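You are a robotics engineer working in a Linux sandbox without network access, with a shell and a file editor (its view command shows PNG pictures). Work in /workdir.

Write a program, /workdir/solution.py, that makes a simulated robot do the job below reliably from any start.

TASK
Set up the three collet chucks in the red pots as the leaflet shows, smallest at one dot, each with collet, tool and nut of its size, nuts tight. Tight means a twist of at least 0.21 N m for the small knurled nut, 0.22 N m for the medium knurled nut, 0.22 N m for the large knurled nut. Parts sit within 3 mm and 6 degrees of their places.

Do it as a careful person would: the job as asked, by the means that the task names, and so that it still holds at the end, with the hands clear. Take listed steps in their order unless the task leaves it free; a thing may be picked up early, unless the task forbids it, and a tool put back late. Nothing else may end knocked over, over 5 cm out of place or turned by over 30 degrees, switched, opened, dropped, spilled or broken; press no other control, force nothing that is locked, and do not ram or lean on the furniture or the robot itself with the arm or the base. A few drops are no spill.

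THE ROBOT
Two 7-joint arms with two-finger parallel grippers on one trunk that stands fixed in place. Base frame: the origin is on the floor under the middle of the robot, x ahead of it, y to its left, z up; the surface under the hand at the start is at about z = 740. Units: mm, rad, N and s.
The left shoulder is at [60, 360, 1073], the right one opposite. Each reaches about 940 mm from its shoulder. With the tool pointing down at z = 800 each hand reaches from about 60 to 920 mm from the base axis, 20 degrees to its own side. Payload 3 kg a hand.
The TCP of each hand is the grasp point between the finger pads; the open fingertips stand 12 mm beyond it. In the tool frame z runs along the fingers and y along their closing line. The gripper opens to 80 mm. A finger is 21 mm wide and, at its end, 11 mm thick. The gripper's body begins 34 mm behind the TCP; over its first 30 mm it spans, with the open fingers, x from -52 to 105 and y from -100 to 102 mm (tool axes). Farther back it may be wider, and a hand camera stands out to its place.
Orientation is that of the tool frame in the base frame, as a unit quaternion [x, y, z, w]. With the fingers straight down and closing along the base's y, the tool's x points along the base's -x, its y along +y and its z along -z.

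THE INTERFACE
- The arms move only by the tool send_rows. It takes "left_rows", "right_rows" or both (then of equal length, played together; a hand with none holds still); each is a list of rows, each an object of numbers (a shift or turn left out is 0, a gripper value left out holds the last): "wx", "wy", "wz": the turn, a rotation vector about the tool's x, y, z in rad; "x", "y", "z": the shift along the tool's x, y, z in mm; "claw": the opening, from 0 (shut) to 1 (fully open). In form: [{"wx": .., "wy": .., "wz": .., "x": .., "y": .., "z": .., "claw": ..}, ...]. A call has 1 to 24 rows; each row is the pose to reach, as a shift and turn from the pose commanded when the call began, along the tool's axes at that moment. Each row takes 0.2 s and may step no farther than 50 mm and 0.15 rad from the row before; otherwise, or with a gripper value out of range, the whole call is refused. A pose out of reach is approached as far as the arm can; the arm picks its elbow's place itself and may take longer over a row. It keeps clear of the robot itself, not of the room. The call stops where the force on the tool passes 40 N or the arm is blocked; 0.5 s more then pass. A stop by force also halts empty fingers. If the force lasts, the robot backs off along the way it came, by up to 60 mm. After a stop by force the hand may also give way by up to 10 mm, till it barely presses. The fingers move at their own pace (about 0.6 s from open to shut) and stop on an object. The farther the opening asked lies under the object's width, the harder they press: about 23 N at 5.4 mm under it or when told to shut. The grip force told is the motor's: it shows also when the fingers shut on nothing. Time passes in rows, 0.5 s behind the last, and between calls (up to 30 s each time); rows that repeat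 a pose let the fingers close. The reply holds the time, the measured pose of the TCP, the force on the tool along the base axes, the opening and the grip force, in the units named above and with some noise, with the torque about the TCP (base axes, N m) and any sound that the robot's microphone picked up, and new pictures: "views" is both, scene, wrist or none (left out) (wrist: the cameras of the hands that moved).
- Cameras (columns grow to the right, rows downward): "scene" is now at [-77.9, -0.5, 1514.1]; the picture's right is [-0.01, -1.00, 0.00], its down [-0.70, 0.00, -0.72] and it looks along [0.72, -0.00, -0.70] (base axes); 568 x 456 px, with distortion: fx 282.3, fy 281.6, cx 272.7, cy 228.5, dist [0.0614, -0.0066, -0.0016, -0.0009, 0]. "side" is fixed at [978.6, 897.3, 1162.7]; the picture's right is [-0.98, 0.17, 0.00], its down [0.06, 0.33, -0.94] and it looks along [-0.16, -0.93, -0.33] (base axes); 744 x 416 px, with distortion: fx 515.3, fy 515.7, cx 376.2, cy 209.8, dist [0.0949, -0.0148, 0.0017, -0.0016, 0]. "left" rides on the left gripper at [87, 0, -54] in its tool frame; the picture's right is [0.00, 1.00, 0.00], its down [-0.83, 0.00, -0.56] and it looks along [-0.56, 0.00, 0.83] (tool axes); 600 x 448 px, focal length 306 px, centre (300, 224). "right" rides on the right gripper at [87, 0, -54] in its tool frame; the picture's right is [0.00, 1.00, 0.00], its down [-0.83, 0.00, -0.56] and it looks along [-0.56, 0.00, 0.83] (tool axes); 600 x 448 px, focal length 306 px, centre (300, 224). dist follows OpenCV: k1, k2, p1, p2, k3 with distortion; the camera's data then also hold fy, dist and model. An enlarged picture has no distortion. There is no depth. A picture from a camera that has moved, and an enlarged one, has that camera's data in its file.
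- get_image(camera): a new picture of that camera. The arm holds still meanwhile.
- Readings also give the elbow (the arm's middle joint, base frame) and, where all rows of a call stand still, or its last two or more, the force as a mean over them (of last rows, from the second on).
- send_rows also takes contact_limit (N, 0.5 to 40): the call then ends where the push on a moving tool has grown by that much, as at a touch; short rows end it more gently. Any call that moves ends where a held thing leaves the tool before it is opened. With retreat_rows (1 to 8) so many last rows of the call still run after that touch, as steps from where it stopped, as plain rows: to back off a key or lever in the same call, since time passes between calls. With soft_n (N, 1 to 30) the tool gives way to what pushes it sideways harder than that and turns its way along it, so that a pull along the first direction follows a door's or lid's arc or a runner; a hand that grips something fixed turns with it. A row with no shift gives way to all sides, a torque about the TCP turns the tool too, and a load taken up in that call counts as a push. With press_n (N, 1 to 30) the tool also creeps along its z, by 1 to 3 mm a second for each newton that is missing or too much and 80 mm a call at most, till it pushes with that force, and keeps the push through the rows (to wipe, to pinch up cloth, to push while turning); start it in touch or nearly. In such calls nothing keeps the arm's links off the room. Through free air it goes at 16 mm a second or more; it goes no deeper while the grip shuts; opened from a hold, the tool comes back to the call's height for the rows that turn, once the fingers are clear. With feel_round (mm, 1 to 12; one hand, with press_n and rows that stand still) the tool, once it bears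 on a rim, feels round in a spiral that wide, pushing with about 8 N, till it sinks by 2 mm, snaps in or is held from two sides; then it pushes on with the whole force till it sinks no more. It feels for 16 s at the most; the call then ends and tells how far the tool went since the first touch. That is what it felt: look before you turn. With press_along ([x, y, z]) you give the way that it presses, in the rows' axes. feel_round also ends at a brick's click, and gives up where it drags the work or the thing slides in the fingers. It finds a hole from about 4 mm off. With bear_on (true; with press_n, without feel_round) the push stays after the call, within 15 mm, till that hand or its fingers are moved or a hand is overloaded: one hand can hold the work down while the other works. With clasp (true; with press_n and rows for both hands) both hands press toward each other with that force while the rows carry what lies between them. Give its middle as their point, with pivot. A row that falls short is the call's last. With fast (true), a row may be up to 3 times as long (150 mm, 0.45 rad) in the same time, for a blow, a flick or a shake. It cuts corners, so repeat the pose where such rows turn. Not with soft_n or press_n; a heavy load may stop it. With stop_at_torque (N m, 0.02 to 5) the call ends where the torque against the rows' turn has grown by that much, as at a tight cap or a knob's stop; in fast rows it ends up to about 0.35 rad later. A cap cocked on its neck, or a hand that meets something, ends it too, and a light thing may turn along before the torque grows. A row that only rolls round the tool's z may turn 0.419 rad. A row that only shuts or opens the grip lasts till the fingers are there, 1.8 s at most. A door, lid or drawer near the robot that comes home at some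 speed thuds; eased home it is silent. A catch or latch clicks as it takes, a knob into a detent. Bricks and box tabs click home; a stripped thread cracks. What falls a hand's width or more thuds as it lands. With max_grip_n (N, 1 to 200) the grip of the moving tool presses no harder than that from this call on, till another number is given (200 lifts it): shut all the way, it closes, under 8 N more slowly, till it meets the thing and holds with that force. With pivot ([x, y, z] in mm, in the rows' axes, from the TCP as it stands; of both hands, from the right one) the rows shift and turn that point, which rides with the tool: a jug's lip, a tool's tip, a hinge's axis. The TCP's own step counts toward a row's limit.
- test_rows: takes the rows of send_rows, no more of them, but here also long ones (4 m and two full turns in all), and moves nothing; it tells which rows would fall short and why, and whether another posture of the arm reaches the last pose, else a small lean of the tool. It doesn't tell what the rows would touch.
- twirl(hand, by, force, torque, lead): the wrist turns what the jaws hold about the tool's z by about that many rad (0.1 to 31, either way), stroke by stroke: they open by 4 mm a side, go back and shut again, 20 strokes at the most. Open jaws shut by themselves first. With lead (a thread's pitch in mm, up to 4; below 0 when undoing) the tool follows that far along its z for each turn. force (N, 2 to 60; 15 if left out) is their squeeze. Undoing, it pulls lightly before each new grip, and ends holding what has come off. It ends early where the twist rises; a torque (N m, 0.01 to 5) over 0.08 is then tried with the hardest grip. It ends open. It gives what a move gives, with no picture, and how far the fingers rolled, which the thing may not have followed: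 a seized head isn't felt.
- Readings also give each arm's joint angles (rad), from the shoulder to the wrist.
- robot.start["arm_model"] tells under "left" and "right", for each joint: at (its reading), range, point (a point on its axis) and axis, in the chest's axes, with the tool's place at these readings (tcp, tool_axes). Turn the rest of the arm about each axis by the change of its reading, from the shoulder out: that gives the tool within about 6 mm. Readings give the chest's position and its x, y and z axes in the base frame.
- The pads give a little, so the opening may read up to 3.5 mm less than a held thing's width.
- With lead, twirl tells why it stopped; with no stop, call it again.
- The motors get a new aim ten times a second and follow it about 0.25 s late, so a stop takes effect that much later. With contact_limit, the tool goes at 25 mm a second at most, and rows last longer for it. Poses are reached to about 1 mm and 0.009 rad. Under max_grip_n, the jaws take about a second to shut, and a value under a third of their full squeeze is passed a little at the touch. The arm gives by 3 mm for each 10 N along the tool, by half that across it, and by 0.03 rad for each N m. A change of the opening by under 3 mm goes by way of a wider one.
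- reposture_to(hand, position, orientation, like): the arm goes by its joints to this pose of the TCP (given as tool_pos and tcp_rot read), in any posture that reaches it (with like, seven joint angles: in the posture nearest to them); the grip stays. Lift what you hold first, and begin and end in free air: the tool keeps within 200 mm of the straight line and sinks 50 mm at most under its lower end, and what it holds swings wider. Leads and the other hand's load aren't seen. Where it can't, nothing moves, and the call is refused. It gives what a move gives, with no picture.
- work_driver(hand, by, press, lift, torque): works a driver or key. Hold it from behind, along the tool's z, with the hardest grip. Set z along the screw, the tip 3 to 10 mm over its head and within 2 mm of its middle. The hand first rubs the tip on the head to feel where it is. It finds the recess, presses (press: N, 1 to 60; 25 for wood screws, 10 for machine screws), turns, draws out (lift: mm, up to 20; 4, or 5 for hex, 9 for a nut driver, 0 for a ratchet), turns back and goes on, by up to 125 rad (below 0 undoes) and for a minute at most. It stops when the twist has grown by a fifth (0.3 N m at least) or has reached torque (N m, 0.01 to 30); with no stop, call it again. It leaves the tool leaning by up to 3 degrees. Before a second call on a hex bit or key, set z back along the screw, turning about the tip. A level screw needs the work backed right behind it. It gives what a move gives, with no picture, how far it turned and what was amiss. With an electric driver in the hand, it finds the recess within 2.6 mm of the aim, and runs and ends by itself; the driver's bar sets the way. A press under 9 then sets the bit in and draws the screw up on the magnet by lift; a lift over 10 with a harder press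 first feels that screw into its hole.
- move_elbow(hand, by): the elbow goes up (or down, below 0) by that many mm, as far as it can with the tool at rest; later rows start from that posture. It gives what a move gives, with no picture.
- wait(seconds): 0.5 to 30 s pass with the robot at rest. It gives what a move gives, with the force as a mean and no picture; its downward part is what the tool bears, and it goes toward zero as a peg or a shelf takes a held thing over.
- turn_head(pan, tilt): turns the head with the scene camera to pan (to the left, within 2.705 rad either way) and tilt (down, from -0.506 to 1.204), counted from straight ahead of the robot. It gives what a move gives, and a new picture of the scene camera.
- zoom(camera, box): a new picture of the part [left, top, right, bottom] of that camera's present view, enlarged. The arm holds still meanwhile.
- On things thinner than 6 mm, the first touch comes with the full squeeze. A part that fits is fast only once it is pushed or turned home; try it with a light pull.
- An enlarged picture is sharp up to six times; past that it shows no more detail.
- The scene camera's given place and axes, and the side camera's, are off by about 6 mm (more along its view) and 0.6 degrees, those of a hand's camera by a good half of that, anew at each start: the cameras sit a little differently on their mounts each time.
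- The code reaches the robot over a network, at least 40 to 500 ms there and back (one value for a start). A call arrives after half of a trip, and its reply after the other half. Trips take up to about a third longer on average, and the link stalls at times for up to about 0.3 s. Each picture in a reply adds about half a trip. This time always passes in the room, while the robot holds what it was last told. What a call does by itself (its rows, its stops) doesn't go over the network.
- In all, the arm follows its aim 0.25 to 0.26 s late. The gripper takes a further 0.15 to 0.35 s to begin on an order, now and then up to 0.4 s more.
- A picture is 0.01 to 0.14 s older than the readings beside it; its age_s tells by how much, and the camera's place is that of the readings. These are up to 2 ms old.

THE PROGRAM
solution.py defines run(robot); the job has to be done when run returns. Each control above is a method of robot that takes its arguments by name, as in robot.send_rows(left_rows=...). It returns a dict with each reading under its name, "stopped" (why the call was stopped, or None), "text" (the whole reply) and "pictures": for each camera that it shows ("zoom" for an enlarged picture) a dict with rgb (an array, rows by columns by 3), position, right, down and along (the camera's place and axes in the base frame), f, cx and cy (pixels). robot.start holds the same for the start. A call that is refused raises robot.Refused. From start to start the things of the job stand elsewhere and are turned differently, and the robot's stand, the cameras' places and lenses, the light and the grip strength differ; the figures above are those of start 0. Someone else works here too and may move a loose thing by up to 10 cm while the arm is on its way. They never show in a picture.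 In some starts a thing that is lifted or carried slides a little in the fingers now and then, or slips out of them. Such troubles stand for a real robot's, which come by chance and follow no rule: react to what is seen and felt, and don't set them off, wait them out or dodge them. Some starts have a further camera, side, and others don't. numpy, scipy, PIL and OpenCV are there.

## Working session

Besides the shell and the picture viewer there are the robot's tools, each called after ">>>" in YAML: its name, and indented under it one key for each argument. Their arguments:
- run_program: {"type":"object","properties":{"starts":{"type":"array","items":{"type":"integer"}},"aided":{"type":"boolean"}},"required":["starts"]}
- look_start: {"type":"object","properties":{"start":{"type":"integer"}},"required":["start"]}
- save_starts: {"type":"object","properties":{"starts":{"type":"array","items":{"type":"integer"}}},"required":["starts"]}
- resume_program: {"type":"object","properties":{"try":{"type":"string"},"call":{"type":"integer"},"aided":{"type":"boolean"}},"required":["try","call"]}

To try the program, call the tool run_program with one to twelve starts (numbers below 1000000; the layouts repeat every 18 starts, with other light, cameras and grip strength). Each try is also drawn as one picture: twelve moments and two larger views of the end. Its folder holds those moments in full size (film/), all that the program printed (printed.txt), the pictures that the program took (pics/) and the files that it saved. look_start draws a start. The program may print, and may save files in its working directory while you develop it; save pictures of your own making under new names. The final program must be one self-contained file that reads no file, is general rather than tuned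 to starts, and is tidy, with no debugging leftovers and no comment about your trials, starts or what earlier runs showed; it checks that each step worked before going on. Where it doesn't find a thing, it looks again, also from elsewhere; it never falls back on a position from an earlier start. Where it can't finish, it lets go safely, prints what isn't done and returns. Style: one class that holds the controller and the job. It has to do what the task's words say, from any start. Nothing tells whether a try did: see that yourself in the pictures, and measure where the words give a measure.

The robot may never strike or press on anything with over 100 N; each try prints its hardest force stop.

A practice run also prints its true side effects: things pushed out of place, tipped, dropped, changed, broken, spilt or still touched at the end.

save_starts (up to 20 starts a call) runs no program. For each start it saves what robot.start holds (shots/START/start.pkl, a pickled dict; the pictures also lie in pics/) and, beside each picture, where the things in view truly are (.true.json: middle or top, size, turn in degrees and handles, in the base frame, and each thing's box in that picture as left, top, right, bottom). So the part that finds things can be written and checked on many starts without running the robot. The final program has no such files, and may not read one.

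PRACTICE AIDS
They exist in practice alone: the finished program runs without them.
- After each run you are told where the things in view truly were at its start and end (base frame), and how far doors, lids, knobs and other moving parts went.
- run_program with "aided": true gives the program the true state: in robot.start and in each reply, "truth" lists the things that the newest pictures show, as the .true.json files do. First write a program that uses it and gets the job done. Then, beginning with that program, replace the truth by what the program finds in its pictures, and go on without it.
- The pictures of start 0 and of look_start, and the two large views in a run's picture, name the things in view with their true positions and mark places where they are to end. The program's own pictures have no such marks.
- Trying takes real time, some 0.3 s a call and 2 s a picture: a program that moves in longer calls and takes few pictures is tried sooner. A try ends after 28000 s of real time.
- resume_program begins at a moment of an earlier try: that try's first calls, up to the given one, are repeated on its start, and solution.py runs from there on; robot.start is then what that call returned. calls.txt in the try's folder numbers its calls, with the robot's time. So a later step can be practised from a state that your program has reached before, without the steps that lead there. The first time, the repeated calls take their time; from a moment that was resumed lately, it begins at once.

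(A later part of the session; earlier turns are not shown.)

View /workdir/tmp/a.png

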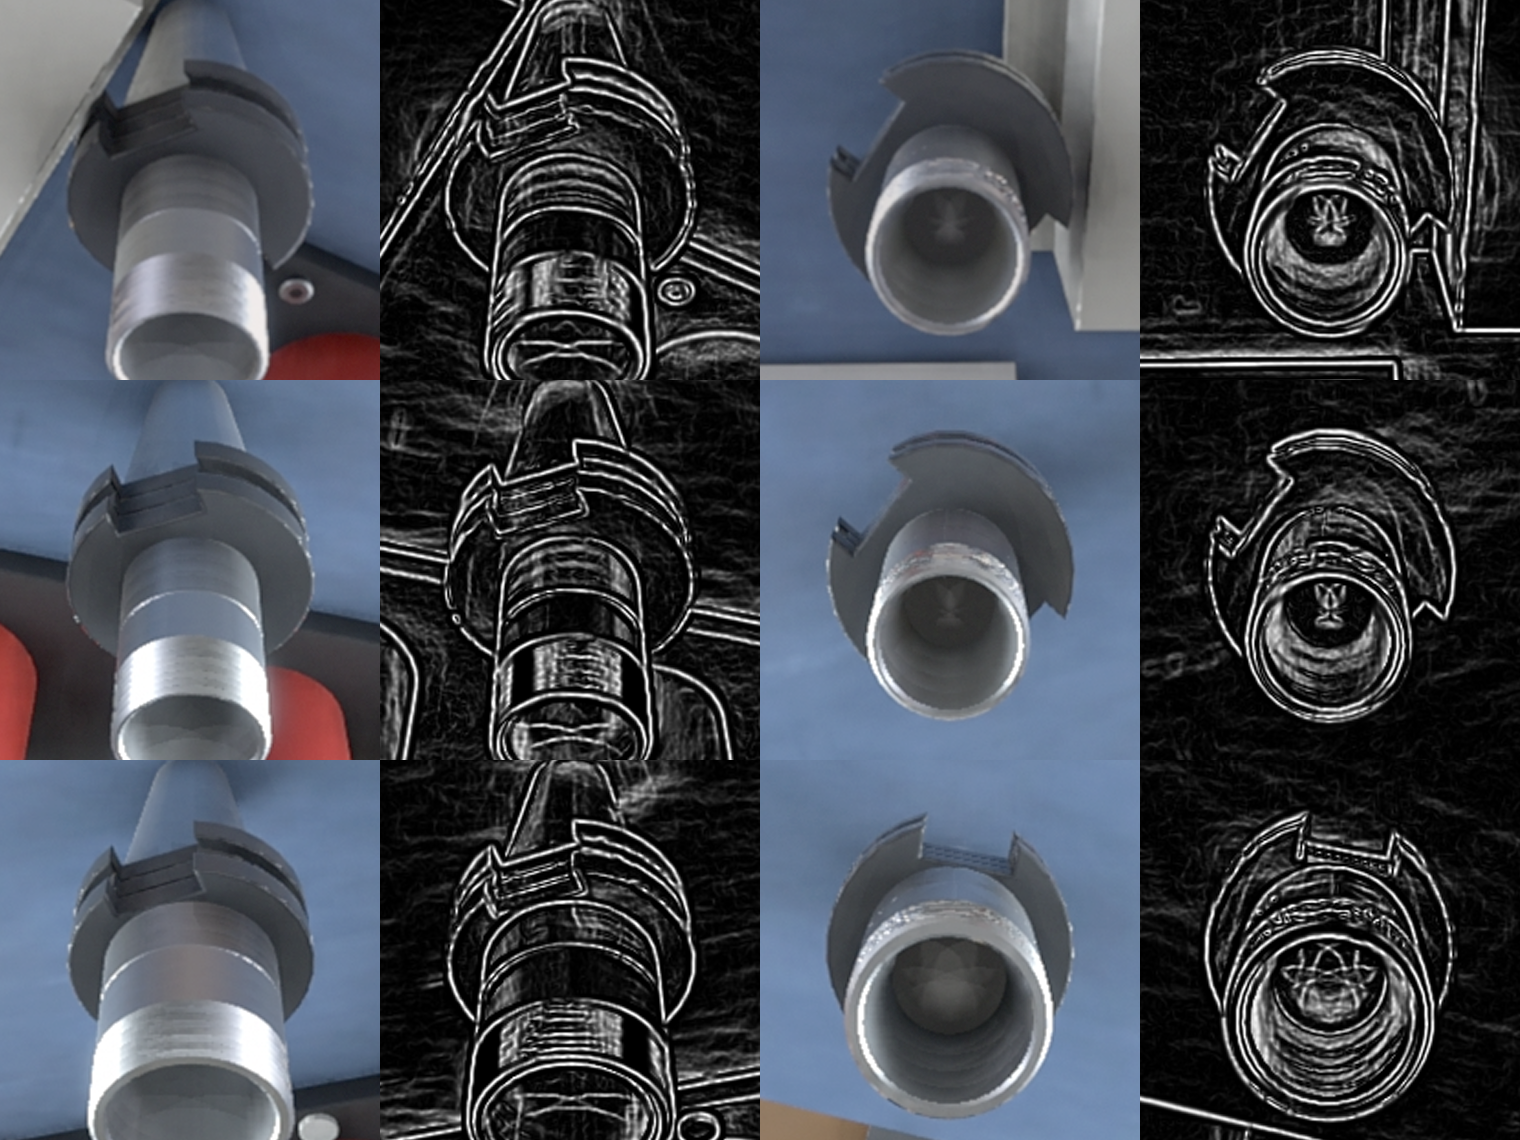

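```bash
cd /workdir && ls && wc -l src/* && cat build.sh && cat src/a_head.py src/b_init.py
```

```text
build.sh
dev
pics
runs
shots
sol.py
solution.py
src
start0
tmp
  175 src/a_head.py
   24 src/b_init.py
  320 src/c_see.py
  238 src/d_parts.py
  180 src/e_move.py
  115 src/f_plan.py
  219 src/g_job.py
   63 src/z_debug.py
 1334 total
#!/bin/sh
cd /workdir; cat src/[a-y]_*.py > sol.py
if [ "$1" = dbg ]; then cat sol.py src/z_debug.py > solution.py; fi
if [ "$1" = final ]; then cp sol.py solution.py; fi
"""Sets up three collet chucks in the red pots: chucks, collets, tools, then nuts, tightened.

The hand cameras survey the table and are calibrated against each other and the pots. Every part
is a solid of revolution whose outline is fitted to the edges in the pictures. Grasps and paths
are chosen on a height map of what was found. Each part is handled until it is seen in its seat.
Units are mm, rad, N and s; heights in the constants count from the table.
"""
import itertools
from types import SimpleNamespace as Record

import cv2
import numpy as np
from scipy.optimize import least_squares
from scipy.spatial.transform import Rotation

HANDS = {'left': 1, 'right': -1}
UP, RISE = np.array([0., 0., 1.]), np.array([0., 0., 1., 0., 0.])
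SIZES = ('small', 'medium', 'large')
KINDS = ('chuck', 'collet', 'tool', 'nut')

# The height map and the colour votes share this grid over the work area.
CELL, CORNER, GRID = 2., np.array([150., -760.]), (760, 530)

# Fixtures.
TABLE = 740.
POT_PITCH, POT_TOP, POT_RADIUS, POT_BORE, KEY_OFFSET, KEY_HEIGHT = 90., 63.3, 27., 16.2, 21.5, 7.
PLATE, DOT_RADIUS, DOT_PITCH, DOT_OFFSET = (270., 85., 11.4), 5.6, 15., 34.
LEAFLET_WIDTH, LEAFLET_DEPTH, LEAFLET_HEIGHT, LEAFLET_SLOPE = 420., 193., 265., np.radians(65)
RACKS = {'chuck': Record(foot=(250., 100., 5.), block=(250., 70., 58.), floor=9., pitch=85.),
         'collet': Record(foot=(190., 38., 5.), block=(160., 38., 12.), floor=5., pitch=56.),
         'tool': Record(foot=(190., 36., 5.), block=(160., 35., 32.), floor=5., pitch=56.)}

# Parts, by size.
NOSE_RADIUS, FLANGE_RADIUS, FLANGE, CHUCK_LENGTH = (11., 12.5, 16.), 23., (50.4, 66.4), 102.4
SLOT_HALF_WIDTH, SLOT_FLOOR = 8., 16.3
COLLET_RADIUS, COLLET_FOOT, COLLET_LENGTH = (8.5, 10.5, 13.), (5.95, 7.45, 9.65), (27.5, 31.5, 34.)
TOOL_RADIUS, TOOL_LENGTH = (4., 5., 6.), (66., 70., 72.)
NUT_RADIUS, NUT_LENGTH, NUT_TRAVEL, THREAD_PITCH = (14., 17., 21.), 22.5, 6., 1.5
SEAT_TOP = {'chuck': 116.4, 'collet': 126., 'tool': 164., 'nut': 136.}
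TWIST = .33
# How far above its seat a part may be let go, and how deep it goes in from the first possible touch.
EARLY = {'chuck': 1., 'collet': 5., 'tool': 5., 'nut': 1.}
ENTRY = {'chuck': lambda size: 47., 'collet': lambda size: COLLET_LENGTH[size] - 9.6,
         'tool': lambda size: TOOL_LENGTH[size] - 38., 'nut': lambda size: 50.5}
MOVE_COST = 3.

# The share of an outline that must lie on edges for a part to count as seen, and as plainly standing.
SEEN = {'chuck': .2, 'collet': .2, 'tool': .2, 'nut': .2}
PLAIN = {'chuck': .36, 'collet': .4, 'tool': .36, 'nut': .4}

# The robot.
CAMERA_AT, CAMERA_PITCH, CAMERA_FOCAL = np.array([87., 0., -53.]), np.radians(34.2), 305.8
CAMERA_AXES = np.array([[0, -np.cos(CAMERA_PITCH), -np.sin(CAMERA_PITCH)], [1, 0, 0],
                        [0, -np.sin(CAMERA_PITCH), np.cos(CAMERA_PITCH)]])
PICTURE = np.array([600, 448])
PAD_HALF, PAD_AHEAD = 8.75, 3.25
FINGER = (((-9, 9), (0, 13), (-6, 12)), ((-10.5, 10.5), (3, 20), (-15, -6)), ((-10.5, 10.5), (8, 27), (-34, -15)))
BODY = (((-22, 22), (-102, 102), (-44, -34)), ((-31, 31), (-102, 102), (-108, -44)),
        ((-52, -30), (-18, 18), (-82, -42)), ((76, 115), (-15, 15), (-86, -47)), ((30, 80), (-15, 15), (-100, -68)))
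SHOULDER, UPPER_ARM, FOREARM, FOREARM_KINK = np.array([60., 360., 1073.]), 326.6, 392.8, .21
WRIST_BACK, WRIST_ASIDE, ARM_RADIUS = 207., 88., 56.
ROLL_RANGE = (-3.648, 2.077)
# Room to keep beside and under the fingers, the hand's body and the arm.
CLOSE, ROOMY, WIDE = ((2, .8), (6, 2), (12, 8)), ((6, .8), (14, 6), (24, 20)), ((14, 15), (24, 15), (30, 20))
YAWS = np.radians(np.arange(0, 360, 15))
SURVEY = ((330, 380, -.3, 9), (350, 80, .1, 9), (560, 170, 1.1, 22), (600, 430, -1.57, 0),
          (740, 60, -2.6, 22), (800, 330, -2.9, 19))
SURVEY_HEIGHT, PARK = 1130., np.array([350., 520., 1080.])


def unit(v):
    return v / np.maximum(np.linalg.norm(v, axis=-1, keepdims=True), 1e-9)


def wrap(angle, period=2 * np.pi):
    return (angle + period / 2) % period - period / 2


def turn(vector):
    return Rotation.from_rotvec(vector).as_matrix()


def heading(azimuth):
    return np.stack([np.cos(azimuth), np.sin(azimuth), np.zeros_like(azimuth)], -1)


def tilted(tilt, azimuth):
    """The axis that is tipped from the vertical by tilt toward azimuth."""
    return heading(azimuth) * np.sin(tilt) + UP * np.cos(tilt)


def attitude(yaw, lean):
    """Tool axes: closing line level, fingers leaning toward heading(yaw + pi), camera above them."""
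    yaw, lean = np.broadcast_arrays(np.asarray(yaw, float), np.asarray(lean, float))
    ahead, c, s = heading(yaw), np.cos(lean)[..., None], np.sin(lean)[..., None]
    return np.stack([UP * s - ahead * c, heading(yaw + np.pi / 2), -ahead * s - UP * c], -1)


def solid(skin, hollow, circles):
    """A solid of revolution: its outside upward, its inside downward and the circles that show, as (radius, height)."""
    skin, section = np.array(skin, float), np.array(skin + hollow, float)
    rings, limbs = [], []
    for r, z in circles:
        count = int(np.clip(2.5 * r, 16, 48))
        rings += [(r, z, a, 2 * np.pi * r / count) for a in np.arange(count) * 2 * np.pi / count]
    for (r0, z0), (r1, z1) in zip(skin, skin[1:]):
        count = int((z1 - z0) / 2.5)
        limbs += [(r0 + (r1 - r0) * t, z0 + (z1 - z0) * t, (r1 - r0) / (z1 - z0), side, (z1 - z0) / count)
                  for t in (np.arange(count) + .5) / max(count, 1) for side in (-1, 1)]
    radius, length = section.max(0)
    filled = np.zeros((int(length * 4) + 9, int(radius * 8) + 17), np.uint8)
    for side in (-1, 1):
        cv2.fillPoly(filled, [np.round(section * (4 * side, 4) + (filled.shape[1] // 2, 4)).astype(np.int32)], 1)
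    inside = cv2.erode(filled, np.ones((3, 3), np.uint8))[:, filled.shape[1] // 2:] > 0
    hull = np.vstack([(0, 0), skin, (0, length)])
    cloud = [(r * np.cos(a), r * np.sin(a), z) for p, q in zip(hull, hull[1:])
             for r, z in np.linspace(p, q, int(np.linalg.norm(q - p) / 1.4) + 2)
             for a in np.linspace(0, 2 * np.pi, int(4.5 * r) + 2)]
    return Record(rings=np.array(rings), limbs=np.array(limbs).reshape(-1, 5), inside=inside,
                  skin=skin, cloud=np.array(cloud), radius=radius, length=length)


def box(x, y, z, step):
    """Points on the faces of a box."""
    grid = np.stack(np.meshgrid(*[np.linspace(a, b, int(np.ceil(abs(b - a) / step)) + 1) for a, b in (x, y, z)]), -1)
    points = grid.reshape(-1, 3)
    return points[((points == points.min(0)) | (points == points.max(0))).any(1)]


def placed(points, pose):
    """Points of a solid's own frame, in the frame that its pose is given in."""
    first = unit(np.cross(pose.axis, (.36, .48, .8)))
    return pose.foot + points @ np.stack([first, np.cross(pose.axis, first), pose.axis])


def shape_of(kind, size):
    nose, collet, tool = NOSE_RADIUS[size], COLLET_RADIUS[size], TOOL_RADIUS[size]
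    if kind == 'chuck':
        (low, high), top, r = FLANGE, CHUCK_LENGTH, FLANGE_RADIUS
        flange = [(r, low + .6), (r, low + 6.8), (r, high - 5.2), (r, high - .7)]
        crown = [(nose, high), (nose, top - 11.2), (nose, top - .7), (nose - .9, top)]
        return solid([(8.8, 0), (15.9, low - 2), (15.9, low), *flange, *crown],
                     [(collet + .7, top), (collet, top - .7), (collet - 3, top - 22), (0, top - 22), (0, 0)],
                     [(8.8, 0), *flange, *crown, (collet, top - .7)])
    if kind == 'collet':
        top = COLLET_LENGTH[size]
        foot, crown = (COLLET_FOOT[size], .3), [(collet, top - 1.6), (collet - 1.25, top)]
        bore = [(tool + .2, top - .8), (tool + .2, 0)]
        return solid([(foot[0] - .3, 0), foot, (collet, top - 11), *crown], [(tool + 1, top), *bore], [foot, *crown, *bore])
    if kind == 'tool':
        top = TOOL_LENGTH[size]
        tip = ([(tool, top - 2.4)], [(tool, top - 17.5), (tool, top - 8.8), (2, top - 8.6), (2, top)], [(tool, top - 5.5)])
        return solid([(tool, 0), *tip[size], (0, top)], [(0, 0)], [(tool, 0), *tip[size]])
    r, top = NUT_RADIUS[size] - .15, NUT_LENGTH
    skin, hole = [(r - .4, 0), (r, .4), (r, top - 2.3), (r - 2.15, top)], [(tool + .85, top - .9), (tool + .85, top - 3.6)]
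    return solid(skin, [(tool + 1.7, top), *hole, (nose, top - 3.6), (nose, 0)], [*skin[1:], *hole, (nose, 0)])


def grips_of(kind, size):
    """Where a part can be held: height of the pads' middle, width, and least and most slant of the hand in degrees."""
    if kind == 'chuck':
        return (85., 2 * NOSE_RADIUS[size], 0, 90), (np.mean(FLANGE), 2 * FLANGE_RADIUS, 50, 130)
    if kind == 'collet':
        length, width = COLLET_LENGTH[size], 2 * COLLET_RADIUS[size]
        return (length - 1.5, width, 0, 100), (length - 7, width, 0, 180)
    if kind == 'tool':
        length, width = TOOL_LENGTH[size], 2 * TOOL_RADIUS[size]
        return (length - 18, width, 0, 120), (length / 2, width, 50, 130)
    return (NUT_LENGTH - .8, 2 * NUT_RADIUS[size], 0, 50), (NUT_LENGTH / 2, 2 * NUT_RADIUS[size], 0, 180)


class Trouble(Exception):
    """A step did not go as planned."""


class Fitter:
    """The controller and the job."""

    def __init__(self, robot):
        self.robot = robot
        self.state = dict(robot.start)
        self.mount, self.mount_weight = {hand: np.zeros(6) for hand in HANDS}, None
        self.pots, self.row, self.holes = None, 0., {}
        self.bench = self.leaflet = self.first_survey = None
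        self.ground = np.zeros(GRID, np.float32)
        self.heights = self.layers = self.widened = None
        self.parts = {(kind, size): Record(kind=kind, size=size, name=f'{SIZES[size]} {kind}', pose=None, done=False,
                                           shape=shape_of(kind, size), grips=grips_of(kind, size), shots=[], tries=0)
                      for kind in KINDS for size in range(3)}
        self.spots, self.carrying = [], None
        wall, mouth = [(POT_RADIUS, 0), (POT_RADIUS, POT_TOP - PLATE[2])], (POT_BORE, POT_TOP - PLATE[2])
        self.pot_shape = solid(wall, [mouth, (9, 3), (0, 3), (0, 0)], [*wall, mouth])
        self.finger = np.vstack([box(*extent, 4.) for extent in FINGER])
        collar = [np.c_[radius * heading(YAWS)[:, :2], np.full(len(YAWS), -back)]
                  for radius in (45, 68, 90) for back in (108, 140)]
        self.body = np.vstack([box(*extent, 10.) for extent in BODY] + collar)
        self.bowl = ARM_RADIUS * np.vstack([-UP, *(tilted(tilt, YAWS[::step]) for tilt, step in ((2.5, 4), (2, 2), (1.57, 2)))])
        self.chart()
```

```bash
cd /workdir && cat src/c_see.py
```

```text
    # ---------------------------------------------------------------- pictures and outlines

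    def view(self, hand, picture, gap=80., shrink=1.):
        """A picture with its camera, its field of edge directions and the pixels clear of the fingers."""
        rgb = np.ascontiguousarray(picture['rgb'])
        small = cv2.resize(rgb, None, fx=1 / shrink, fy=1 / shrink, interpolation=cv2.INTER_AREA)
        axes = Rotation.from_matrix(np.stack([picture[k] for k in ('right', 'down', 'along')], 1)).as_matrix()
        view = Record(hand=hand, picture=picture, gap=gap, rgb=small, told_axes=axes, f=picture['f'] / shrink,
                      told_eye=np.array(picture['position'], float),
                      centre=np.array([picture['cx'], picture['cy']]) / shrink - .5)
        x, y = np.meshgrid(*[(np.arange(n) - c) / view.f for n, c in zip(small.shape[1::-1], view.centre)])
        view.clear = ((y < .26) | (abs(x) < gap / 235 - .012)).astype(np.float32)
        smooth = cv2.GaussianBlur(small.astype(np.float32), (0, 0), .7)
        gx, gy = (cv2.Sobel(smooth, -1, *d, scale=.125) for d in ((1, 0), (0, 1)))
        a, b = (gx * gx - gy * gy).mean(2), 2 * (gx * gy).mean(2)
        strength = np.hypot(a, b)
        faint = 6 * np.median(strength) + (.025 * cv2.blur(smooth.mean(2), (5, 5))) ** 2 + .5
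        scale = view.clear / (cv2.dilate(strength, np.ones((5, 5), np.uint8)) + faint)
        view.edges = np.dstack([a * scale, b * scale, view.clear]).astype(np.float32)
        self.remount([view], self.mount)
        return view

    def remount(self, views, mount):
        """Corrects the told camera poses by the shift and turn of each hand's camera on its mount."""
        self.mount = mount
        for view in views:
            view.eye = view.told_eye + view.told_axes @ mount[view.hand][:3]
            view.axes = view.told_axes @ turn(mount[view.hand][3:])

    @staticmethod
    def project(view, points):
        local = (points - view.eye) @ view.axes
        return view.centre + view.f * local[..., :2] / np.maximum(local[..., 2:], 1.)

    @staticmethod
    def sample(image, pixels):
        return cv2.remap(image, np.ascontiguousarray(pixels, np.float32), None, cv2.INTER_LINEAR)

    @staticmethod
    def unhidden(shape, points, eye):
        """Which points on the solid the eye sees, all in the solid's own frame."""
        probes = points[:, None] + unit(eye - points)[:, None] * np.geomspace(.8, shape.length, 16)[:, None]
        rows = np.clip(probes[..., 2] * 4 + 4.5, 0, shape.inside.shape[0] - 1).astype(int)
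        columns = np.minimum(np.hypot(probes[..., 0], probes[..., 1]) * 4 + .5, shape.inside.shape[1] - 1)
        return ~shape.inside[rows, columns.astype(int)].any(1)

    def outline(self, view, shape, pose):
        """The visible rims and limbs of a solid: points, and tangents as long as the share of each."""
        sight = view.eye - pose.foot
        rise = sight @ pose.axis
        toward = unit(sight - rise * pose.axis + 1e-6)
        frame, away = np.stack([toward, np.cross(pose.axis, toward), pose.axis]), sight @ toward
        r, z, angle, share = shape.rings.T
        c, s = np.cos(angle), np.sin(angle)
        points, tangents = [np.c_[r * c, r * s, z]], [np.c_[-s, c, 0 * c] * share[:, None]]
        r, z, slope, side, share = shape.limbs.T
        c = (r + (rise - z) * slope) / max(away, 1e-3)
        s, exists = side * np.sqrt(np.maximum(1 - c * c, 0)), abs(c) < 1
        points = np.vstack(points + [np.c_[r * c, r * s, z][exists]])
        tangents = np.vstack(tangents + [(np.c_[slope * c, slope * s, 1 + 0 * c] * share[:, None])[exists]])
        seen = self.unhidden(shape, points, np.array([away, 0, rise]))
        points, tangents = pose.foot + points[seen] @ frame, tangents[seen] @ frame
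        seen = self.in_sight(points, view.eye)
        return points[seen], tangents[seen]

    def in_sight(self, points, eye):
        """Which points are not hidden from an eye by the things on the height map."""
        probes = points[..., None, :] + unit(eye - points)[..., None, :] * np.geomspace(2, 120, 10)[:, None]
        return (probes[..., 2] > TABLE + self.heights[self.cells(probes)] - 1).all(-1)

    def trace(self, view, points, tangents):
        """Pixels, normals and lengths (in mm across the line of sight) of a drawn outline."""
        pixels = self.project(view, points)
        along = self.project(view, points + .1 * tangents) - pixels
        sight = unit(points - view.eye)
        return pixels, unit(along)[:, ::-1] * (1, -1), np.linalg.norm(np.cross(tangents, sight), axis=1)

    def support(self, views, draw, shifts=np.zeros((1, 3))):
        """For each shift of an outline: the length of it that lies on edges, and the length in view."""
        found, total = np.zeros(len(shifts)), np.full(len(shifts), 1e-6)
        for view in views:
            points, tangents = draw(view)
            if len(points):
                pixels, normal, length = self.trace(view, points, tangents)
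                middle = points.mean(0)
                moved = self.project(view, middle + shifts) - self.project(view, middle)
                field = self.sample(view.edges, pixels + moved[:, None])
                doubled = np.c_[normal[:, 0] ** 2 - normal[:, 1] ** 2, 2 * normal[:, 0] * normal[:, 1]]
                found += field[..., 0] @ (doubled[:, 0] * length) + field[..., 1] @ (doubled[:, 1] * length)
                total += field[..., 2] @ length
        return found, total

    def misfits(self, view, points, tangents, reach):
        """Distances in pixels to the nearest edges, their change per mm of motion, and their weights."""
        pixels, normal, length = self.trace(view, points, tangents)
        steps = np.arange(-np.ceil(2 * reach + 1), np.ceil(2 * reach + 1) + 1)
        field = self.sample(view.edges, pixels[:, None] + steps[:, None] * normal[:, None])
        nx, ny = normal[:, :1], normal[:, 1:]
        response = field[..., 0] * (nx * nx - ny * ny) + field[..., 1] * 2 * nx * ny
        before, at, after = response[:, :-2], response[:, 1:-1], response[:, 2:]
        offset = steps[1:-1] + (after - before) / np.maximum(2 * (2 * at - before - after), 1e-6)
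        merit = np.where((at > before) & (at >= after) & (at > .15), at / (1 + (offset / reach) ** 2) ** 2, 0)
        best = np.arange(len(points)), merit.argmax(1)
        depth = (points - view.eye) @ view.axes[:, 2]
        slant = ((pixels - view.centre) * normal).sum(1) / view.f
        gradient = (np.c_[normal, -slant] @ view.axes.T) * (view.f / depth)[:, None]
        return np.where(merit[best] > 0, offset[best], 0), gradient, merit[best] * length

    def polish(self, views, shape, pose, freedom, reaches=(2., 1.4, 1., .8)):
        """Draws a pose onto the edges; freedom's rows are the shifts and turns allowed, at their likely size."""
        start, amount = pose, np.zeros(len(freedom))
        pivot = start.foot + start.axis * shape.length * .7
        for reach in np.repeat(reaches, 2):
            matrix, vector = np.eye(len(freedom)), -amount
            for view in views:
                points, tangents = self.outline(view, shape, pose)
                if len(points):
                    offset, gradient, weight = self.misfits(view, points, tangents, reach)
                    jacobian = np.c_[gradient, np.cross(points - pivot, gradient)] @ freedom.T
                    matrix += jacobian.T @ (jacobian * weight[:, None])
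                    vector += jacobian.T @ (offset * weight)
            amount = amount + np.linalg.solve(matrix, vector)
            twist = amount @ freedom
            rotation = turn(twist[3:])
            pose = Record(foot=pivot + twist[:3] + rotation @ (start.foot - pivot), axis=rotation @ start.axis)
        found, total = self.support(views, lambda view: self.outline(view, shape, pose))
        pose.match, pose.merit = found[0] / total[0], (found[0] - .2 * total[0]) / len(views)
        return pose

    # ---------------------------------------------------------------- calibration and fixtures

    def match_features(self, views):
        """Sets the camera mounts so that rays to the same spots meet."""
        rays, marks = [], []
        for view in views:
            spots, described = cv2.SIFT_create(0, 3, .01, 10, 1.6, True).detectAndCompute(
                cv2.cvtColor(view.rgb, cv2.COLOR_RGB2GRAY), view.clear.astype(np.uint8))
            rays.append(np.c_[(np.array([s.pt for s in spots]) - view.centre) / view.f, np.ones(len(spots))])
            marks.append(np.sqrt(described / described.sum(1, keepdims=True)))
        pairs = []
        for i, j in itertools.combinations(range(len(views)), 2):
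            planes = unit(np.cross(views[j].eye - views[i].eye, rays[i] @ views[i].axes.T))
            alike = (marks[i] @ marks[j].T) * (abs(planes @ views[j].axes @ rays[j].T) < .04)
            partner, (second, first) = alike.argmax(1), np.sort(alike, 1)[:, -2:].T
            sure = (alike.argmax(0)[partner] == np.arange(len(partner))) & (first > .9)
            pairs += [(i, j, *rays[i][k], *rays[j][partner[k]])
                      for k in np.flatnonzero(sure & (1 - first < .55 * (1 - second)))]
        pairs, scale = np.array(pairs), np.repeat([1., .002], 3)
        one, other = pairs[:, :2].astype(int).T

        def meet(x):
            self.remount(views, dict(zip(HANDS, x.reshape(2, 6) * scale)))
            eyes, axes = np.array([view.eye for view in views]), np.array([view.axes for view in views])
            a, b = np.einsum('nij,nj->ni', axes[one], pairs[:, 2:5]), np.einsum('nij,nj->ni', axes[other], pairs[:, 5:])
            base, normal = eyes[other] - eyes[one], np.cross(a, b)
            s, t = ((np.cross(base, v) * normal).sum(1) / (normal ** 2).sum(1) for v in (b, a))
            return (base * unit(normal)).sum(1) * CAMERA_FOCAL / np.hypot(s, t), eyes[one] + a * s[:, None], s

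        x = np.zeros(12)
        _, spots, depth = meet(x)
        keep = (depth > 60) & (abs(spots[:, 2] - TABLE - 130) < 170)
        for tolerance in (2., .6, .25):
            fit = least_squares(lambda x: np.r_[meet(x)[0][keep], .03 * x], x, loss='cauchy', f_scale=tolerance)
            x = fit.x
        self.mount_weight = fit.jac.T @ fit.jac / np.outer(np.tile(scale, 2), np.tile(scale, 2))
        meet(x)

    def paint(self, views):
        """Marks the colours in wide views, judged against the blue of the table."""
        for view in views:
            rgb = cv2.GaussianBlur(view.rgb.astype(np.float32), (0, 0), .7)
            r, g, b = np.moveaxis(rgb * (68, 90, 120) / np.median(rgb[rgb[..., 2] > 1.35 * rgb[..., 0]], 0), 2, 0)
            blue = (b > 1.45 * r) & (b > 1.16 * g) & (g > 1.12 * r) & (b > 45)
            red = r > 1.7 * g
            view.colour = {'blue': blue, 'other': ~blue, 'red': red & (r > 30), 'gold': (g > 1.25 * b) & ~red & (r > 35),
                           'dark': (np.maximum(r, b) < 95) & (b < 1.45 * r) & (r < 1.2 * b)}

    def vote(self, views, colour, height):
        """For each cell at a height over the table: the share of the views that show a colour there."""
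        votes = np.zeros((*GRID, 2), np.float32)
        for view in views:
            lens = np.array([[view.f, 0, view.centre[0]], [0, view.f, view.centre[1]], [0, 0, 1]])
            plane = np.c_[np.eye(3)[:, :2] * CELL, np.r_[CORNER, TABLE + height] - view.eye]
            votes += cv2.warpPerspective(np.dstack([view.colour[colour] * view.clear, view.clear]),
                                         lens @ view.axes.T @ plane, GRID[::-1],
                                         flags=cv2.INTER_LINEAR | cv2.WARP_INVERSE_MAP)
        return votes[..., 0] / np.maximum(votes[..., 1], 2.5)

    @staticmethod
    def peaks(image, radius, least):
        """The places where a map, averaged over a disc, is highest; the best come first."""
        disc = cv2.getStructuringElement(cv2.MORPH_ELLIPSE, (2 * round(radius / CELL) + 1,) * 2)
        mean = cv2.GaussianBlur(cv2.filter2D(image.astype(np.float32), -1, disc / disc.sum()), (0, 0), 1)
        rows, columns = np.nonzero((mean > least) & (mean >= cv2.dilate(mean, disc)))
        order = np.argsort(-mean[rows, columns])
        return CORNER + CELL * np.c_[columns, rows][order]

    def find_pots(self, views):
        spots = self.peaks(self.vote(views, 'red', POT_TOP - 20) ** 2, POT_RADIUS, .3)[:8]
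        rows = [(np.linalg.norm(a + c - 2 * b) + abs(np.linalg.norm(c - a) - 2 * POT_PITCH), a, b, c)
                for a, b, c in itertools.permutations(spots, 3)]
        error, *pots = min(rows, key=lambda row: row[0], default=(np.inf,))
        if error > 25:
            raise Trouble('the pots were not found')
        self.pots = np.array([self.polish(views, self.pot_shape, self.pot_pose(pot), 5 * np.eye(6)[:2],
                                          (4., 2., 1.)).foot[:2] for pot in pots])

    def read_dots(self, views):
        """Puts the pots in the order of the dots on the plate beside them."""
        along, across = heading(self.row), heading(self.row + np.pi / 2)
        rim, tangents = DOT_RADIUS * heading(YAWS), heading(YAWS + np.pi / 2)

        def seen(pot, count, side):
            middle = self.pot_pose(self.pots[pot]).foot + across * DOT_OFFSET * side
            points = np.vstack([middle + along * DOT_PITCH * (dot - (count - 1) / 2) + rim for dot in range(count)])
            return self.support(views, lambda view: (points, np.tile(tangents, (count, 1))))[0][0]

        marks = {key: seen(*key) for key in itertools.product(range(3), (1, 2, 3), (-1, 1))}
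        order, _ = max(itertools.product(itertools.permutations(range(3)), (-1, 1)),
                       key=lambda way: sum(marks[pot, count, way[1]] for count, pot in enumerate(way[0], 1)))
        self.marks = marks
        self.pots = self.pots[list(order)]

    def refine_mounts(self, views):
        """Fits the camera mounts and the pots' places together to the pots' edges."""
        prior = np.concatenate([self.mount[hand] for hand in HANDS])
        self.heights = np.where(self.heights > POT_TOP + 1, self.heights, 0)
        for reach in (3., 3., 2., 1.5, 1., 1., .8, .8):
            mounts = np.concatenate([self.mount[hand] for hand in HANDS])
            matrix, vector = np.eye(18) * 1e-3, np.zeros(18)
            matrix[:12, :12] += self.mount_weight
            vector[:12] = self.mount_weight @ (prior - mounts)
            for view, (pot, place) in itertools.product(views, enumerate(self.pots)):
                points, tangents = self.outline(view, self.pot_shape, self.pot_pose(place))
                offset, gradient, weight = self.misfits(view, points, tangents, reach)
                jacobian, first = np.zeros((len(points), 18)), 6 * list(HANDS).index(view.hand)
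                jacobian[:, first:first + 6] = -np.c_[gradient @ view.axes,
                                                      np.cross(points - view.eye, gradient) @ view.axes]
                jacobian[:, 12 + 2 * pot:14 + 2 * pot] = gradient[:, :2]
                matrix += jacobian.T @ (jacobian * weight[:, None])
                vector += jacobian.T @ (offset * weight)
            step = np.linalg.solve(matrix, vector)
            self.remount(views, dict(zip(HANDS, (mounts + step[:12]).reshape(2, 6))))
            self.pots = self.pots + step[12:].reshape(3, 2)
        self.row = np.arctan2(*(self.pots[2] - self.pots[0])[::-1])

    def pot_pose(self, place):
        return Record(foot=np.r_[place, TABLE + PLATE[2]], axis=UP)

    def find_rectangle(self, image, length, width, band, open_back=False):
        """Where a filled rectangle stands out best from a clear band round it (or round its front half)."""
        u, v, band, span = *np.round(np.array([length / 2, width / 2, band]) / CELL).astype(int), 300
        inner, outer = (u, v, 0 if open_back else v), (u + band, v + band, 0 if open_back else v + band)

        def best(yaw):
            axes = turn(UP * yaw)[:2, :2]
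            origin = (self.pots[1] - CORNER) / CELL - axes @ (span, span)
            turned = cv2.warpAffine(image, np.c_[axes, origin], (2 * span, 2 * span),
                                    flags=cv2.INTER_LINEAR | cv2.WARP_INVERSE_MAP)
            sums = [cv2.boxFilter(turned, -1, (2 * a + 1, b + c + 1), anchor=(a, b), normalize=False)
                    for a, b, c in (inner, outer)]
            areas = [float((2 * a + 1) * (b + c + 1)) for a, b, c in (inner, outer)]
            _, score, _, cell = cv2.minMaxLoc(sums[0] / areas[0] - (sums[1] - sums[0]) / (areas[1] - areas[0]))
            return Record(score=score, yaw=yaw, at=CORNER + CELL * (origin + axes @ cell))

        rough = max(map(best, np.radians(np.arange(0, 360 if open_back else 180, 4))), key=lambda r: r.score)
        return max(map(best, rough.yaw + np.radians(np.arange(-3, 3.1, .5))), key=lambda r: r.score)

    @staticmethod
    def local(place):
        """The grid's coordinates along and across something that stands at place.at, turned by place.yaw."""
        y, x = np.ogrid[:GRID[0], :GRID[1]]
        x, y = CORNER[0] + CELL * x - place.at[0], CORNER[1] + CELL * y - place.at[1]
        return x * np.cos(place.yaw) + y * np.sin(place.yaw), y * np.cos(place.yaw) - x * np.sin(place.yaw)

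    def footprint(self, place, length, width):
        u, v = self.local(place)
        return (abs(u) <= length / 2) & (abs(v) <= width / 2)

    def find_fixtures(self, views):
        """The table's extent, the leaflet's stand and the racks, as a map of heights."""
        blue = cv2.morphologyEx((self.vote(views, 'blue', 0) > .6).astype(np.uint8), cv2.MORPH_OPEN, np.ones((9, 9)))
        self.bench = cv2.fillConvexPoly(np.zeros(GRID, np.uint8), cv2.convexHull(cv2.findNonZero(blue)), 1) > 0
        taken = self.vote(views, 'other', 3) ** 3
        stand = self.find_rectangle(taken, LEAFLET_WIDTH, LEAFLET_DEPTH, 16, open_back=True)
        if heading(stand.yaw + np.pi / 2)[:2] @ (stand.at - self.pots[1]) < 0:
            stand.yaw += np.pi
        depth = self.local(stand)[1] + LEAFLET_DEPTH / 2
        self.leaflet = self.footprint(stand, LEAFLET_WIDTH + 4, LEAFLET_DEPTH + 4)
        self.ground = np.float32(self.leaflet * np.clip((depth + 4) * np.tan(LEAFLET_SLOPE), 1, LEAFLET_HEIGHT))
        plate = self.footprint(Record(at=self.pots.mean(0), yaw=self.row), *PLATE[:2])
        self.ground[plate] = PLATE[2]
        taken[self.leaflet | plate | ~self.bench] = 0
        places = []
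        for rack in RACKS.values():
            places.append(self.find_rectangle(taken, *rack.foot[:2], 8))
            taken[self.footprint(places[-1], *rack.foot[:2])] = 0
        self.scores = [stand] + places
        if min(place.score for place in places + [stand]) < .4:
            raise Trouble('the racks and the leaflet were not all found')

        def top_edges(rack, place):
            along, across = heading(place.yaw), heading(place.yaw + np.pi / 2)
            points = [np.r_[place.at, TABLE + rack.block[2]] + along * u + across * side * rack.block[1] / 2
                      for u in np.linspace(-.45, .45, 20) * rack.block[0] for side in (-1, 1)]
            found, total = self.support(views, lambda view: (np.array(points), np.tile(along, (40, 1))),
                                        across * np.arange(-2, 2.1, .5)[:, None])
            return (found / total).max()

        places = max((places, [places[0], places[2], places[1]]),
                     key=lambda way: sum(map(top_edges, RACKS.values(), way)))
        for (kind, rack), place in zip(RACKS.items(), places):
            self.holes[kind] = place.at + heading(place.yaw)[:2] * rack.pitch * np.array([[-1], [0], [1]])
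            for length, width, height in (rack.foot, rack.block):
                self.ground[self.footprint(place, length, width)] = height
        for place in self.pots:
            u, v = self.local(Record(at=place, yaw=self.row))
            self.ground[np.hypot(u, v) <= POT_RADIUS] = POT_TOP
            self.ground[(abs(u) < 8) & (abs(abs(v) - KEY_OFFSET) < 4.5)] = POT_TOP + KEY_HEIGHT
```

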